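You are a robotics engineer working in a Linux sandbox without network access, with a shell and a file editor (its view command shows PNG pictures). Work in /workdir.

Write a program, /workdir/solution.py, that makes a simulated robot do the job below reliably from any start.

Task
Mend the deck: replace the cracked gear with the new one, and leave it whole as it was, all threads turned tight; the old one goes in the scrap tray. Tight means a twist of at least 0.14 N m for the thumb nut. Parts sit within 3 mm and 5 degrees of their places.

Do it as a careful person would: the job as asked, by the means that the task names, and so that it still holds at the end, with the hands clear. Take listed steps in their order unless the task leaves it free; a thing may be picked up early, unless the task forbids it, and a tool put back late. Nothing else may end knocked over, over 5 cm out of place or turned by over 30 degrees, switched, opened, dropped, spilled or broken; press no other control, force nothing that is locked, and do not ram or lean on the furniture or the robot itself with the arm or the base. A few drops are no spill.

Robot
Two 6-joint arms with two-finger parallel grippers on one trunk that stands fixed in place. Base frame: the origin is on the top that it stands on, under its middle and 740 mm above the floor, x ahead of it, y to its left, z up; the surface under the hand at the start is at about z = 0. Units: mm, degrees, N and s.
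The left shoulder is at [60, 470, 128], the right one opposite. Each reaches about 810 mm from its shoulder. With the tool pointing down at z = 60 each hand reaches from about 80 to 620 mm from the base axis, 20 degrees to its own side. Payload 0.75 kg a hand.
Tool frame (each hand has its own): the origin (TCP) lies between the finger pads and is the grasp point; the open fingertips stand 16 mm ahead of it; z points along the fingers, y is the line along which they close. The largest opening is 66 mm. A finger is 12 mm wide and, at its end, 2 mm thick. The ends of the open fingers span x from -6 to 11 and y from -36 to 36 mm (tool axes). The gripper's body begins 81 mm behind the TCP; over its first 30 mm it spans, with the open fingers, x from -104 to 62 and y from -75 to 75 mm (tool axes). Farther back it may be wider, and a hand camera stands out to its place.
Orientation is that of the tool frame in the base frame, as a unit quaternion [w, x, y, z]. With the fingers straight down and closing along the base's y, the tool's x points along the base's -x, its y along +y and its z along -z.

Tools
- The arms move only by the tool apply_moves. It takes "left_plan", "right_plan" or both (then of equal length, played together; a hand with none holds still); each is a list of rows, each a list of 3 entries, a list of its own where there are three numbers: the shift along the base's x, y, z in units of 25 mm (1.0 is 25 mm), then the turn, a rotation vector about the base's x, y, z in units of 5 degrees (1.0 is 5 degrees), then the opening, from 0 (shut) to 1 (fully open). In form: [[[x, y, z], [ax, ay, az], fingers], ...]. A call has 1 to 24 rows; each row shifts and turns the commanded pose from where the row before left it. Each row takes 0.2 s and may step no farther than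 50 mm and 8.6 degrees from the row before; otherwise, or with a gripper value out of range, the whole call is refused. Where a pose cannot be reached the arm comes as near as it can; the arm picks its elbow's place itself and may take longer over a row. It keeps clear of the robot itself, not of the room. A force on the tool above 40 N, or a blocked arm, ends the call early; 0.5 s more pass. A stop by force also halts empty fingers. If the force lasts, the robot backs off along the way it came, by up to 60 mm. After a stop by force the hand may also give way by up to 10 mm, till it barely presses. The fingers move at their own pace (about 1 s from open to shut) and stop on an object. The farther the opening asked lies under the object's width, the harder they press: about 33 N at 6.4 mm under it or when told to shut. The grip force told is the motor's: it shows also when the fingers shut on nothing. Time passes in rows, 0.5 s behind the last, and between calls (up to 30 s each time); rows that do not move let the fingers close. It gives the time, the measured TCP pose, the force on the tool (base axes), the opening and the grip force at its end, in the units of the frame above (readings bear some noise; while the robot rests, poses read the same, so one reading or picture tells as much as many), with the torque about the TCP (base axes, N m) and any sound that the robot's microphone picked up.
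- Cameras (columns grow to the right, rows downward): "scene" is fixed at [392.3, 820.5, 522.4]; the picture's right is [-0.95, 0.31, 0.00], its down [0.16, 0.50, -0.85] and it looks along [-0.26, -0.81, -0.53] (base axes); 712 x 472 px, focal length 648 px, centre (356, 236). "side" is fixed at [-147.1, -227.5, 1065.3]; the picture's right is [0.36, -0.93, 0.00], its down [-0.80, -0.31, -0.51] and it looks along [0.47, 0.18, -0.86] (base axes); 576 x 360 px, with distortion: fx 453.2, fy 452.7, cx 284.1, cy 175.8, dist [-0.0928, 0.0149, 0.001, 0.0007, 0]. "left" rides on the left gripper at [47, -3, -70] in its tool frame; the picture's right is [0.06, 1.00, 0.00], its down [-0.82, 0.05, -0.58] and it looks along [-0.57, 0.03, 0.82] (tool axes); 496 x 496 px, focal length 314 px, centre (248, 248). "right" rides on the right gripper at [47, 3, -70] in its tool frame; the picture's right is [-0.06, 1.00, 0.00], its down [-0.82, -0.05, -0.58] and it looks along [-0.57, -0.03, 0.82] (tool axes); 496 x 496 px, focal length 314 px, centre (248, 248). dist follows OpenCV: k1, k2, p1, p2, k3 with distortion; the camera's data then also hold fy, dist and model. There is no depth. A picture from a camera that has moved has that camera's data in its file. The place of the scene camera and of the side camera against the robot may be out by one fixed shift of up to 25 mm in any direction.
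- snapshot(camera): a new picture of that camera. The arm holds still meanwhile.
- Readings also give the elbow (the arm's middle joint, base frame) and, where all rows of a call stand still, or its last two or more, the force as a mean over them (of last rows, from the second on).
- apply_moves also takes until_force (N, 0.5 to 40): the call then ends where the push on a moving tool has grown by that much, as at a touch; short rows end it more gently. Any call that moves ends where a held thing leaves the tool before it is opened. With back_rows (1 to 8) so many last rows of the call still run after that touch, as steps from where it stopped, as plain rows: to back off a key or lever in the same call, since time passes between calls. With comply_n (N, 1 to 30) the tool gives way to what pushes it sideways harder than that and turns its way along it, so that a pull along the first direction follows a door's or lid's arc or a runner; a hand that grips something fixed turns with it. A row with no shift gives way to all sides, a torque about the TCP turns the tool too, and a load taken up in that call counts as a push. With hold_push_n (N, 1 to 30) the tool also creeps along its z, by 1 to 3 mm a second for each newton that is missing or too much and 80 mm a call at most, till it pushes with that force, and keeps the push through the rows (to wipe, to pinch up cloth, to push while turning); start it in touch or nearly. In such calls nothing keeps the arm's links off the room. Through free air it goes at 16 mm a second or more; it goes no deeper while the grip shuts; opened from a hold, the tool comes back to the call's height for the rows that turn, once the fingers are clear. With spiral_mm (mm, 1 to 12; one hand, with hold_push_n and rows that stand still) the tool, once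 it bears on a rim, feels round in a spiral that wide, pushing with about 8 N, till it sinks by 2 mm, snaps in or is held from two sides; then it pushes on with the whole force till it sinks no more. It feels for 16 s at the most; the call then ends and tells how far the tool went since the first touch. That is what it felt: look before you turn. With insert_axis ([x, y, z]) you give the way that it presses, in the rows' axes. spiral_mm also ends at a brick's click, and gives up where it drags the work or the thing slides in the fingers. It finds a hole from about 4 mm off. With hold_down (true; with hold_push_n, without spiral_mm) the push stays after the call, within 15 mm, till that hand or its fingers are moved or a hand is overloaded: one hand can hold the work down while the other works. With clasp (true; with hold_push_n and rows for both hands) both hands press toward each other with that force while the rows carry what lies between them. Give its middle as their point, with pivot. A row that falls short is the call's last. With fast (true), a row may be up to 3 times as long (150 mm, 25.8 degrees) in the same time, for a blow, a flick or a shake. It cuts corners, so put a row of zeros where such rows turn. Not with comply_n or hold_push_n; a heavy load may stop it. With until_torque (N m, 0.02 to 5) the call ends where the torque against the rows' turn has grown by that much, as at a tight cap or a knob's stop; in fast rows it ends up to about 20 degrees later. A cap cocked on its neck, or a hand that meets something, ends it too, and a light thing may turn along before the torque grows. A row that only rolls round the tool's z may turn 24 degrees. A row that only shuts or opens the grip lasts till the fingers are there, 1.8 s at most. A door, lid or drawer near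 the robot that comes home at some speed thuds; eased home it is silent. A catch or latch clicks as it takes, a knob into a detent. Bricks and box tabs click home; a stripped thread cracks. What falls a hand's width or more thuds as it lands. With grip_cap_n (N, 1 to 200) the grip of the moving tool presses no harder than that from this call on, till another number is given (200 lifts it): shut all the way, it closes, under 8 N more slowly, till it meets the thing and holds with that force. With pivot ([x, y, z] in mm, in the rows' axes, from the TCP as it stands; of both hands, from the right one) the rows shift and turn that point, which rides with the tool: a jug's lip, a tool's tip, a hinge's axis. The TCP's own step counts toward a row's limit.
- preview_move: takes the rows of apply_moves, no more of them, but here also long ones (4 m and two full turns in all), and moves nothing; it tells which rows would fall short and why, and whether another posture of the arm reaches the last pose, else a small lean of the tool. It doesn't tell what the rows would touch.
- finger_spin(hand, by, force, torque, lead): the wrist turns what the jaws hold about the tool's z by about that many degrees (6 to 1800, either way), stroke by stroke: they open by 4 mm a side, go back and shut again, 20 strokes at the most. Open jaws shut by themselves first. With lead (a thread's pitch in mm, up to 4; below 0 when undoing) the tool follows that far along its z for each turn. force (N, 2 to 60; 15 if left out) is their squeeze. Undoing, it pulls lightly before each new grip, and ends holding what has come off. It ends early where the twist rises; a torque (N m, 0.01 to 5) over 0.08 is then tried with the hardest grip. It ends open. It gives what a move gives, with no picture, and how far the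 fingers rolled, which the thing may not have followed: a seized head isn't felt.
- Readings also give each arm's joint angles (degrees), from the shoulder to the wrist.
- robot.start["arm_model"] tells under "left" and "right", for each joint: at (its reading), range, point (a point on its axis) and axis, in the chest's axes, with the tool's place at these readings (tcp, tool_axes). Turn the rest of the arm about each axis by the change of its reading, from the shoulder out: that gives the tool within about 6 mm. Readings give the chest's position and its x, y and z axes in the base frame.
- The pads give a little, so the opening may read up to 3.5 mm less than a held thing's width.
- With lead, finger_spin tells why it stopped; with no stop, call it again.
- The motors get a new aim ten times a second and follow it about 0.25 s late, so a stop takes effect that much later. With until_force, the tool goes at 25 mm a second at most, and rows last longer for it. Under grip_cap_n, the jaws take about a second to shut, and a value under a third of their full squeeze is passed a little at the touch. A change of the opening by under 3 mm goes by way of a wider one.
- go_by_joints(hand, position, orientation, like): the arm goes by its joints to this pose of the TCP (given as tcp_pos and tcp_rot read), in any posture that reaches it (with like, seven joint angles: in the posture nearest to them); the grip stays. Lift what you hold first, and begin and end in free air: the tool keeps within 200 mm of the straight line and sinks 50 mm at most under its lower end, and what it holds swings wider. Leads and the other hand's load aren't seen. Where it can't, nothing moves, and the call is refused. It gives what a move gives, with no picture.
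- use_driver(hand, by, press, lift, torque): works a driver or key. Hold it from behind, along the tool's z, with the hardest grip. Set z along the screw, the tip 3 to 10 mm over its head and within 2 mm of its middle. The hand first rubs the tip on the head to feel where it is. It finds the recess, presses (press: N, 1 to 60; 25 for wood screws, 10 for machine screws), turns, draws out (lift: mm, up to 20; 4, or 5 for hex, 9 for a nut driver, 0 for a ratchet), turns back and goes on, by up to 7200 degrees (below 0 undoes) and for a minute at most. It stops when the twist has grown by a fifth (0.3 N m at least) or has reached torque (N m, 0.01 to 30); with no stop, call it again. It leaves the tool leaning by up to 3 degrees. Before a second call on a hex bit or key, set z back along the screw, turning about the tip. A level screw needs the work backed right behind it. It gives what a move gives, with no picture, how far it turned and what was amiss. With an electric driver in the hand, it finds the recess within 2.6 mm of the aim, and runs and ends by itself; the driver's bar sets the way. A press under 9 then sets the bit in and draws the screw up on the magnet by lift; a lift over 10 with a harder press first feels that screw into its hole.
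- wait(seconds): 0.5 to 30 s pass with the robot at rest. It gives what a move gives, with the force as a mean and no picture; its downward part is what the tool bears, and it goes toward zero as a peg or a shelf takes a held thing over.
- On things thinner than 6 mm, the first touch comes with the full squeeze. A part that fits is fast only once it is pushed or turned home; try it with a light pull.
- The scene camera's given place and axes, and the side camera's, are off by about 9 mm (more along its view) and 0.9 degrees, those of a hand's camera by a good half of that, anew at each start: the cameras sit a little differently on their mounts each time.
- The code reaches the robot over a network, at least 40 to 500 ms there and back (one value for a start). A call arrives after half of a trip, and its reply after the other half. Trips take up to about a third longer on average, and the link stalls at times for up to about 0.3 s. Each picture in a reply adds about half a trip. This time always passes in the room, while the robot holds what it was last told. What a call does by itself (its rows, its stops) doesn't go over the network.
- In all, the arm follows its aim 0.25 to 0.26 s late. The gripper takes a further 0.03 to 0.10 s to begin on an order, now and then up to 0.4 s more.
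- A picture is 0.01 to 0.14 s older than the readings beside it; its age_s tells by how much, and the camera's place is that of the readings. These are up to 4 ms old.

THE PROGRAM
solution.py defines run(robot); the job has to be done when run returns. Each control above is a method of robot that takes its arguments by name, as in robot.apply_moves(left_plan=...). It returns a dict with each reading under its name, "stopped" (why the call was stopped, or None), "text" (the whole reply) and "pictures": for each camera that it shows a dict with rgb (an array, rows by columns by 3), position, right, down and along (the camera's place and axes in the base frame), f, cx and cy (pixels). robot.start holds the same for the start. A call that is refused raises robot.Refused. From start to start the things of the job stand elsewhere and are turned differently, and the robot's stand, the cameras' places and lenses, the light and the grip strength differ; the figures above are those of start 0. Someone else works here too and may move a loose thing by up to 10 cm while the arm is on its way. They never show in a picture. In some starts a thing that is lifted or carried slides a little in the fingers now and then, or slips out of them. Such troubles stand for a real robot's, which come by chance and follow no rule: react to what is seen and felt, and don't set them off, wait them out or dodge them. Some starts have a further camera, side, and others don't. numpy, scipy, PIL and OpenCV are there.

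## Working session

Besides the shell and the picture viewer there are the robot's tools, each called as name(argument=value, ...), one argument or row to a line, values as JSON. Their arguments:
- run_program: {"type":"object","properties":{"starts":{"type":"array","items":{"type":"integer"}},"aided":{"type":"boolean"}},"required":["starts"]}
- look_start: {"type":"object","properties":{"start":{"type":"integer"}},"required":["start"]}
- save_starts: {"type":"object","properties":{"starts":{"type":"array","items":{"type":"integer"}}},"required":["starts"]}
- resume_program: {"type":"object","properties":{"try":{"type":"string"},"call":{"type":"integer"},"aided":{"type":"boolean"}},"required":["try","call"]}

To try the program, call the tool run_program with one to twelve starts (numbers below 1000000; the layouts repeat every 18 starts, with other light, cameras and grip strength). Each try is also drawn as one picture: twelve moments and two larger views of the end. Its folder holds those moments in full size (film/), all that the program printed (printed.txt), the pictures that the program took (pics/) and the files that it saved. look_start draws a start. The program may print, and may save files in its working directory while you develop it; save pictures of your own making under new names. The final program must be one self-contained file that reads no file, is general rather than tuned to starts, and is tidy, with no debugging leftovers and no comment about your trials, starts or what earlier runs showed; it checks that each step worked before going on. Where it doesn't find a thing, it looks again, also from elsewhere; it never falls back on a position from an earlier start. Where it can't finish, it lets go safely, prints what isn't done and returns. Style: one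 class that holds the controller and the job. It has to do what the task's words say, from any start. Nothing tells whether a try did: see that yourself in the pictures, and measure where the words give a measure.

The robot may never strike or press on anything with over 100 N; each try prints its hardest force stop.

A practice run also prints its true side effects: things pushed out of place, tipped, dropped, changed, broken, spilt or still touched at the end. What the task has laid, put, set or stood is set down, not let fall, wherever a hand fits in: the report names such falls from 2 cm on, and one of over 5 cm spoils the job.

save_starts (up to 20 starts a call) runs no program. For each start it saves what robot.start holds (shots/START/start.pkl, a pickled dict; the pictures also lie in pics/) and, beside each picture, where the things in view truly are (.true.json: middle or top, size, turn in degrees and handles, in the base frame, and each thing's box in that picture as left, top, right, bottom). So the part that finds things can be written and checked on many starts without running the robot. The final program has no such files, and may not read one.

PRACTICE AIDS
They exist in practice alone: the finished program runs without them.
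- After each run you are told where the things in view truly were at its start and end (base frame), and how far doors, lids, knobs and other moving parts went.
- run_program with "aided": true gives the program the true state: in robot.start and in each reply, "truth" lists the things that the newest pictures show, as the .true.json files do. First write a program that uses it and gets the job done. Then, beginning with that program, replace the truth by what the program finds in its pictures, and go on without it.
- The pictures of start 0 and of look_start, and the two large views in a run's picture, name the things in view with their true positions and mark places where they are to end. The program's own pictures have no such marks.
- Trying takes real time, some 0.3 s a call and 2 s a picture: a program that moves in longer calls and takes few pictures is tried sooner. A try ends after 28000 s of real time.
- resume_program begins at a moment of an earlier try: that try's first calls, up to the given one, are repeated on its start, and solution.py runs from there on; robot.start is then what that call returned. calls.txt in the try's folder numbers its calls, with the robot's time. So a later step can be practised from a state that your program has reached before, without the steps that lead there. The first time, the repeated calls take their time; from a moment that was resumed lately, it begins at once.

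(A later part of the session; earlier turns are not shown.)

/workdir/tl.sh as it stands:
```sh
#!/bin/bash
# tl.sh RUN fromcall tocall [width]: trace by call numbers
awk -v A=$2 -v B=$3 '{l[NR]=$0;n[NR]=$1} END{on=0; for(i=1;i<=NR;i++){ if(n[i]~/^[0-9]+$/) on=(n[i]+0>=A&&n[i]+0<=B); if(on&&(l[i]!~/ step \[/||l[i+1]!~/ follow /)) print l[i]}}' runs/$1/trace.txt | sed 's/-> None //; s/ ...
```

run_program(
  starts=[44,45,46,47,49,52],
  aided=true,
)

```text
start 44: the program ran to its end; ended at 1088 s after 491 calls; force stops 0; side effects: none; picture: runs/031_start44/film.png
truly, at the start (base frame, mm): tape deck middle [291.0, 120.0, 34.0], turned -139.0 degrees; reel hub middle [318.0, 122.0, 41.0], turned -139.0 degrees; reel hub middle [286.0, 94.0, 41.0], turned -139.0 degrees; gear middle [444.0, 166.0, 8.0], turned 31.0 degrees; gear bridge middle [282.0, 131.0, 55.0], turned -139.0 degrees; thumb nut middle [321.0, 165.0, 65.0], turned -139.0 degrees; thumb nut middle [243.0, 96.0, 65.0], turned -139.0 degrees; cracked gear middle [282.0, 131.0, 41.0], turned -139.0 degrees; scrap tray top [335.0, -122.0, 4.0], turned -107.0 degrees; scrap tray middle [335.0, -122.0, 10.0], turned -107.0 degrees; leaflet middle [603.0, 68.0, 133.0], turned -88.0 degrees; top frame middle [346.0, -265.0, 13.0], turned -92.0 degrees; switch board middle [346.0, -385.0, 6.0], turned -87.0 degrees
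truly, at the end (base frame, mm): tape deck middle [285.0, 130.0, 34.0], turned -141.0 degrees; reel hub middle [311.0, 130.0, 41.0], turned -141.0 degrees; reel hub middle [279.0, 104.0, 41.0], turned -141.0 degrees; gear middle [276.0, 140.0, 41.0], turned 149.0 degrees; gear bridge middle [276.0, 141.0, 54.0], turned -141.0 degrees; thumb nut middle [316.0, 173.0, 65.0], turned 7.0 degrees; thumb nut middle [236.0, 108.0, 65.0], turned 11.0 degrees; cracked gear middle [333.0, -118.0, 12.0], turned -157.0 degrees; scrap tray top [336.0, -123.0, 4.0], turned -107.0 degrees; keypad case middle [346.0, -510.0, 13.0], turned -90.0 degrees; switch board middle [346.0, -385.0, 6.0], turned -87.0 degrees; scrap tray middle [336.0, -123.0, 10.0], turned -107.0 degrees; top frame middle [346.0, -265.0, 13.0], turned -92.0 degrees; leaflet middle [603.0, 68.0, 133.0], turned -88.0 degrees; leaflet middle [615.0, -405.0, 133.0], turned -90.0 degrees
Trouble: the new gear slipped out of the fingers.
Trouble: the bridge slipped out of the fingers.
Trouble: the thumb nut slipped out of the fingers.
The deck is mended.

start 45: the program ran to its end; ended at 1930 s after 1024 calls; force stops 0; side effects: none; picture: runs/031_start45/film.png
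truly, at the start (base frame, mm): tape deck middle [199.0, 29.0, 34.0], turned -36.0 degrees; reel hub middle [191.0, 55.0, 41.0], turned -36.0 degrees; reel hub middle [226.0, 30.0, 41.0], turned -36.0 degrees; gear middle [371.0, 122.0, 8.0], turned -157.0 degrees; gear bridge middle [191.0, 18.0, 55.0], turned -36.0 degrees; thumb nut middle [149.0, 48.0, 65.0], turned -36.0 degrees; thumb nut middle [233.0, -12.0, 65.0], turned -36.0 degrees; cracked gear middle [191.0, 18.0, 41.0], turned -36.0 degrees; scrap tray top [414.0, -50.0, 4.0], turned -150.0 degrees; scrap tray middle [414.0, -50.0, 10.0], turned -150.0 degrees; top frame middle [346.0, -265.0, 13.0], turned -92.0 degrees; leaflet middle [623.0, 98.0, 133.0], turned -90.0 degrees; switch board middle [346.0, -385.0, 6.0], turned -87.0 degrees; leaflet middle [615.0, -405.0, 133.0], turned -90.0 degrees; keypad case middle [346.0, -510.0, 13.0], turned -90.0 degrees
truly, at the end (base frame, mm): tape deck middle [200.0, 32.0, 34.0], turned -36.0 degrees; reel hub middle [192.0, 58.0, 41.0], turned -36.0 degrees; reel hub middle [226.0, 33.0, 41.0], turned -36.0 degrees; gear middle [191.0, 21.0, 41.0], turned -46.0 degrees; gear bridge middle [192.0, 21.0, 55.0], turned -36.0 degrees; thumb nut middle [163.0, 76.0, 40.0], turned 179.0 degrees; thumb nut middle [217.0, -36.0, 36.0], turned 142.0 degrees; cracked gear middle [413.0, -47.0, 12.0], turned -141.0 degrees; scrap tray top [414.0, -50.0, 4.0], turned -150.0 degrees; keypad case middle [346.0, -510.0, 13.0], turned -90.0 degrees; switch board middle [346.0, -385.0, 6.0], turned -87.0 degrees; scrap tray middle [414.0, -50.0, 10.0], turned -150.0 degrees; top frame middle [346.0, -265.0, 13.0], turned -92.0 degrees; leaflet middle [615.0,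 -405.0, 133.0], turned -90.0 degrees
Trouble: the thumb nut slipped out of the fingers.
Trouble: the bridge slipped out of the fingers.
Trouble: the bridge wasn't found.
Trouble: the thumb nut slipped out of the fingers.
Trouble: the thumb nut slipped out of the fingers.
Trouble: the fingers missed the thumb nut.
Trouble: the fingers missed the thumb nut.
Trouble: the fingers missed the thumb nut.
Trouble: the thumb nut doesn't sit in its place.
Not done: screwing the first nut on, screwing the second nut on.

start 46: the program ran to its end; ended at 826 s after 476 calls; force stops 0; side effects: none; picture: runs/031_start46/film.png
truly, at the start (base frame, mm): tape deck middle [220.0, 249.0, 34.0], turned -63.0 degrees; reel hub middle [225.0, 275.0, 41.0], turned -63.0 degrees; reel hub middle [244.0, 237.0, 41.0], turned -63.0 degrees; gear middle [356.0, 221.0, 8.0], turned -13.0 degrees; gear bridge middle [208.0, 243.0, 55.0], turned -63.0 degrees; thumb nut middle [184.0, 289.0, 65.0], turned -63.0 degrees; thumb nut middle [231.0, 196.0, 65.0], turned -63.0 degrees; cracked gear middle [208.0, 243.0, 41.0], turned -63.0 degrees; scrap tray top [350.0, 24.0, 4.0], turned 128.0 degrees; keypad case middle [296.0, -410.0, 13.0], turned -90.0 degrees; leaflet middle [565.0, -305.0, 133.0], turned -90.0 degrees; switch board middle [296.0, -285.0, 6.0], turned -87.0 degrees; top frame middle [296.0, -165.0, 13.0], turned -92.0 degrees; leaflet middle [552.0, 200.0, 133.0], turned -96.0 degrees
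truly, at the end (base frame, mm): tape deck middle [214.0, 256.0, 34.0], turned -67.0 degrees; reel hub middle [220.0, 281.0, 41.0], turned -67.0 degrees; reel hub middle [237.0, 243.0, 41.0], turned -67.0 degrees; gear middle [201.0, 250.0, 41.0], turned 27.0 degrees; gear bridge middle [201.0, 250.0, 54.0], turned -67.0 degrees; thumb nut middle [180.0, 298.0, 65.0], turned -155.0 degrees; thumb nut middle [222.0, 202.0, 65.0], turned 71.0 degrees; cracked gear middle [349.0, 24.0, 12.0], turned -127.0 degrees; scrap tray top [350.0, 24.0, 4.0], turned 128.0 degrees; keypad case middle [296.0, -410.0, 13.0], turned -90.0 degrees; leaflet middle [565.0, -305.0, 133.0], turned -90.0 degrees; switch board middle [296.0, -285.0, 6.0], turned -87.0 degrees; scrap tray middle [350.0, 24.0, 10.0], turned 128.0 degrees; leaflet middle [552.0, 200.0, 133.0], turned -96.0 degrees; top frame middle [296.0, -165.0, 13.0], turned -92.0 degrees
Trouble: the thumb nut slipped out of the fingers.
Trouble: the bridge slipped out of the fingers.
Trouble: the cracked gear slipped out of the fingers.
The deck is mended.

start 47: the program ran to its end; ended at 1548 s after 810 calls; force stops 0; side effects: none; picture: runs/031_start47/film.png
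truly, at the start (base frame, mm): tape deck middle [265.0, 154.0, 34.0], turned -49.0 degrees; reel hub middle [263.0, 180.0, 41.0], turned -49.0 degrees; reel hub middle [291.0, 148.0, 41.0], turned -49.0 degrees; gear middle [225.0, -2.0, 8.0], turned 52.0 degrees; gear bridge middle [255.0, 145.0, 55.0], turned -49.0 degrees; thumb nut middle [221.0, 184.0, 65.0], turned -49.0 degrees; thumb nut middle [289.0, 105.0, 65.0], turned -49.0 degrees; cracked gear middle [255.0, 145.0, 41.0], turned -49.0 degrees; scrap tray top [353.0, -130.0, 4.0], turned -135.0 degrees; scrap tray middle [353.0, -130.0, 10.0], turned -135.0 degrees; leaflet middle [548.0, -12.0, 133.0], turned -90.0 degrees; top frame middle [296.0, -315.0, 13.0], turned -92.0 degrees
truly, at the end (base frame, mm): tape deck middle [264.0, 156.0, 34.0], turned -49.0 degrees; reel hub middle [262.0, 182.0, 41.0], turned -49.0 degrees; reel hub middle [290.0, 150.0, 41.0], turned -50.0 degrees; gear middle [253.0, 147.0, 41.0], turned 165.0 degrees; gear bridge middle [253.0, 146.0, 55.0], turned -49.0 degrees; thumb nut middle [145.0, 122.0, 10.0], turned -152.0 degrees; thumb nut middle [265.0, 86.0, 36.0], turned 133.0 degrees; cracked gear middle [359.0, -138.0, 12.0], turned -97.0 degrees; scrap tray top [354.0, -131.0, 4.0], turned -135.0 degrees; scrap tray middle [354.0, -131.0, 10.0], turned -135.0 degrees; leaflet middle [548.0, -12.0, 133.0], turned -90.0 degrees; switch board middle [296.0, -435.0, 6.0], turned -87.0 degrees; top frame middle [296.0, -315.0, 13.0], turned -92.0 degrees; keypad case middle [296.0, -560.0, 13.0], turned -90.0 degrees; leaflet middle [565.0, -455.0, 133.0], turned -90.0 degrees
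Trouble: the bridge slipped out of the fingers.
Trouble: the cracked gear slipped out of the fingers.
Trouble: the cracked gear doesn't lie in the tray.
Trouble: the fingers missed the cracked gear.
Trouble: the cracked gear doesn't lie in the tray.
Trouble: the cracked gear doesn't lie in the tray.
Trouble: the thumb nut slipped out of the fingers.
Trouble: the fingers missed the thumb nut.
Trouble: the arm was stopped (stopped in row 9 (left hand): the arm was blocked (arm near the robot's body)).
Trouble: the fingers missed the thumb nut.
Trouble: the arm was stopped (stopped in row 8 (left hand): the arm was blocked (arm near the robot's body)).
Trouble: the thumb nut wasn't found.
Not done: screwing the first nut on, screwing the second nut on.

start 49: the program ran to its end; ended at 1053 s after 639 calls; force stops 0; side effects: none; picture: runs/031_start49/film.png
truly, at the start (base frame, mm): tape deck middle [146.0, 268.0, 34.0], turned -92.0 degrees; reel hub middle [162.0, 289.0, 41.0], turned -92.0 degrees; reel hub middle [161.0, 246.0, 41.0], turned -92.0 degrees; gear middle [292.0, 300.0, 8.0], turned 101.0 degrees; gear bridge middle [132.0, 268.0, 55.0], turned -92.0 degrees; thumb nut middle [133.0, 320.0, 65.0], turned -92.0 degrees; thumb nut middle [130.0, 216.0, 65.0], turned -92.0 degrees; cracked gear middle [132.0, 268.0, 41.0], turned -92.0 degrees; scrap tray top [130.0, 45.0, 4.0], turned -79.0 degrees; leaflet middle [465.0, -255.0, 133.0], turned -90.0 degrees; keypad case middle [196.0, -360.0, 13.0], turned -90.0 degrees; leaflet middle [463.0, 253.0, 133.0], turned -91.0 degrees; switch board middle [196.0, -235.0, 6.0], turned -87.0 degrees; top frame middle [196.0, -115.0, 13.0], turned -92.0 degrees
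truly, at the end (base frame, mm): tape deck middle [138.0, 278.0, 34.0], turned -95.0 degrees; reel hub middle [156.0, 298.0, 41.0], turned -95.0 degrees; reel hub middle [153.0, 256.0, 41.0], turned -95.0 degrees; gear middle [125.0, 279.0, 41.0], turned -170.0 degrees; gear bridge middle [124.0, 279.0, 54.0], turned -95.0 degrees; thumb nut middle [129.0, 331.0, 65.0], turned 97.0 degrees; thumb nut middle [120.0, 228.0, 65.0], turned 19.0 degrees; cracked gear middle [128.0, 48.0, 12.0], turned -171.0 degrees; scrap tray top [130.0, 45.0, 4.0], turned -79.0 degrees; leaflet middle [465.0, -255.0, 133.0], turned -90.0 degrees; scrap tray middle [130.0, 45.0, 10.0], turned -79.0 degrees; keypad case middle [196.0, -360.0, 13.0], turned -90.0 degrees; leaflet middle [463.0, 253.0, 133.0], turned -91.0 degrees; switch board middle [196.0, -235.0, 6.0], turned -87.0 degrees; top frame middle [196.0, -115.0, 13.0], turned -92.0 degrees
Trouble: the thumb nut slipped out of the fingers.
Trouble: the thumb nut slipped out of the fingers.
Trouble: the thumb nut slipped out of the fingers.
Trouble: the thumb nut doesn't sit in its place.
The deck is mended.

start 52: the program ran to its end; ended at 947 s after 479 calls; force stops 0; side effects: none; picture: runs/031_start52/film.png
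truly, at the start (base frame, mm): tape deck middle [215.0, 57.0, 34.0], turned -97.0 degrees; reel hub middle [234.0, 76.0, 41.0], turned -97.0 degrees; reel hub middle [229.0, 34.0, 41.0], turned -97.0 degrees; gear middle [475.0, 52.0, 8.0], turned -112.0 degrees; gear bridge middle [201.0, 59.0, 55.0], turned -97.0 degrees; thumb nut middle [208.0, 111.0, 65.0], turned -97.0 degrees; thumb nut middle [195.0, 7.0, 65.0], turned -97.0 degrees; cracked gear middle [201.0, 59.0, 41.0], turned -97.0 degrees; scrap tray top [402.0, -35.0, 4.0], turned -95.0 degrees; scrap tray middle [402.0, -35.0, 10.0], turned -95.0 degrees; top frame middle [346.0, -265.0, 13.0], turned -92.0 degrees; leaflet middle [619.0, 125.0, 133.0], turned -89.0 degrees; switch board middle [346.0, -385.0, 6.0], turned -87.0 degrees
truly, at the end (base frame, mm): tape deck middle [211.0, 63.0, 34.0], turned -99.0 degrees; reel hub middle [230.0, 82.0, 41.0], turned -99.0 degrees; reel hub middle [223.0, 40.0, 41.0], turned -99.0 degrees; gear middle [197.0, 65.0, 41.0], turned 59.0 degrees; gear bridge middle [197.0, 65.0, 54.0], turned -99.0 degrees; thumb nut middle [205.0, 117.0, 65.0], turned -113.0 degrees; thumb nut middle [188.0, 14.0, 65.0], turned 62.0 degrees; cracked gear middle [400.0, -32.0, 12.0], turned -145.0 degrees; scrap tray top [404.0, -37.0, 4.0], turned -95.0 degrees; scrap tray middle [404.0, -37.0, 10.0], turned -95.0 degrees; keypad case middle [346.0, -510.0, 13.0], turned -90.0 degrees; switch board middle [346.0, -385.0, 6.0], turned -87.0 degrees; top frame middle [346.0, -265.0, 13.0], turned -92.0 degrees; leaflet middle [615.0, -405.0, 133.0], turned -90.0 degrees
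Trouble: the thumb nut slipped out of the fingers.
Trouble: the bridge slipped out of the fingers.
Trouble: the thumb nut slipped out of the fingers.
The deck is mended.
```

```bash
cd /workdir; cat > ev.sh <<'E'
#!/bin/bash
# ev.sh RUN from to [width]: the main events of a recovery
./tl.sh $1 $2 $3 400 | grep "hunt\|easiest\| grip \|RAISED\|FORCED\|set_down\|confirm\|see_held\|locate" | grep -v "\[6\]" | awk '/RAISED/{if(r==$1)next; r=$1} {print}' | sed "s/ t[0-9]* / /; s/thumb nut/nut/g; s/cracked gear/crk/g; s/Tz[^ ]* //; s/-> ns //; s/ ns / /; s/('nut', //g; s/\.0,/,/g; s/\.0\]/]/g" | python3 -c "
import sys,re
for l in sys.stdin: print(re.sub(r'(-?\d+\.\d)\d',r'\1',l.rstrip())[:${4:-150}])"
E
chmod +x ev.sh; grep "checkpoint" runs/031_start45/trace.txt | cut -d' ' -f3,5 | tr '\n' ' '; echo; grep "checkpoint" runs/031_start47/trace.txt | cut -d' ' -f3,5 | tr '\n' ' '
```

```text
s01 24 s02 25 t01 73 s03 121 s04 181 t02 196 t03 259 s05 304 s06 335 s07 361 s08 397 t04 425 t05 579 t06 696 t07 814 t08 949 fail 1020 t09 1021 
s01 24 s02 25 s03 80 s04 135 t01 153 s05 188 t02 203 t03 251 t04 288 t05 327 t06 384 s06 437 s07 470 s08 499 t07 512 t08 648 t09 656 t10 718 t11 726 fail 806 t12 807 
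```

```bash
cd /workdir && ls && wc -l p1_geom* p2_models* p3_vision* p4_arm* p5_see* p6_job* && cat build.sh
```

```text
__pycache__
an1.py
an10.py
an11.py
an12.py
an13.py
an14.py
an15.py
an16.py
an17.py
an18.py
an19.py
an2.py
an20.py
an21.py
an22.py
an23.py
an24.py
an25.py
an26.py
an27.py
an28.py
an29.py
an3.py
an30.py
an31.py
an32.py
an33.py
an34.py
an35.py
an36.py
an37.py
an38.py
an39.py
an4.py
an40.py
an41.py
an42.py
an43.py
an44.py
an45.py
an46.py
an47.py
an48.py
an49.py
an5.py
an50.py
an51.py
an52.py
an53.py
an54.py
an55.py
an56.py
an57.py
an58.py
an59.py
an6.py
an60.py
an61.py
an62.py
an63.py
an64.py
an65.py
an66.py
an67.py
an7.py
an8.py
an9.py
build.sh
bundle.py
ctx.sh
dbg.py
devlib.py
dropdbg.py
drops.pkl
ed.py
ev.sh
exp1.py
exp10.py
exp11.py
exp12.py
exp13.py
exp14.py
exp15.py
exp16.py
exp2.py
exp3.py
exp4.py
exp5.py
exp6.py
exp7.py
exp8.py
exp9.py
explib.py
fingers.pkl
gearset.pkl
model0.py
mont.py
old
p1_geom.py
p2_models.py
p3_vision.py
p4_arm.py
p5_see.py
p6_job.py
pic.py
pics
poses0.pkl
poses1.pkl
poses2.pkl
replay.py
res.py
rough.pkl
rough0.pkl
rough1.pkl
runs
s8.pkl
shots
solution.py
src.py
srch.py
srch2.py
start0
summ.py
summ.txt
tl.sh
vis.py
  158 p1_geom.py
  104 p2_models.py
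  261 p3_vision.py
  261 p4_arm.py
  245 p5_see.py
  645 p6_job.py
 1674 total
#!/bin/bash
# build.sh [exp.py] : src.py = program; solution.py = program (+ experiment)
cd /workdir; cat p1_geom.py p2_models.py p3_vision.py p4_arm.py p5_see.py p6_job.py > src.py
if [ -n "$1" ]; then cat src.py explib.py $1 > solution.py; else cp src.py solution.py; fi
python3 -m py_compile solution.py
```

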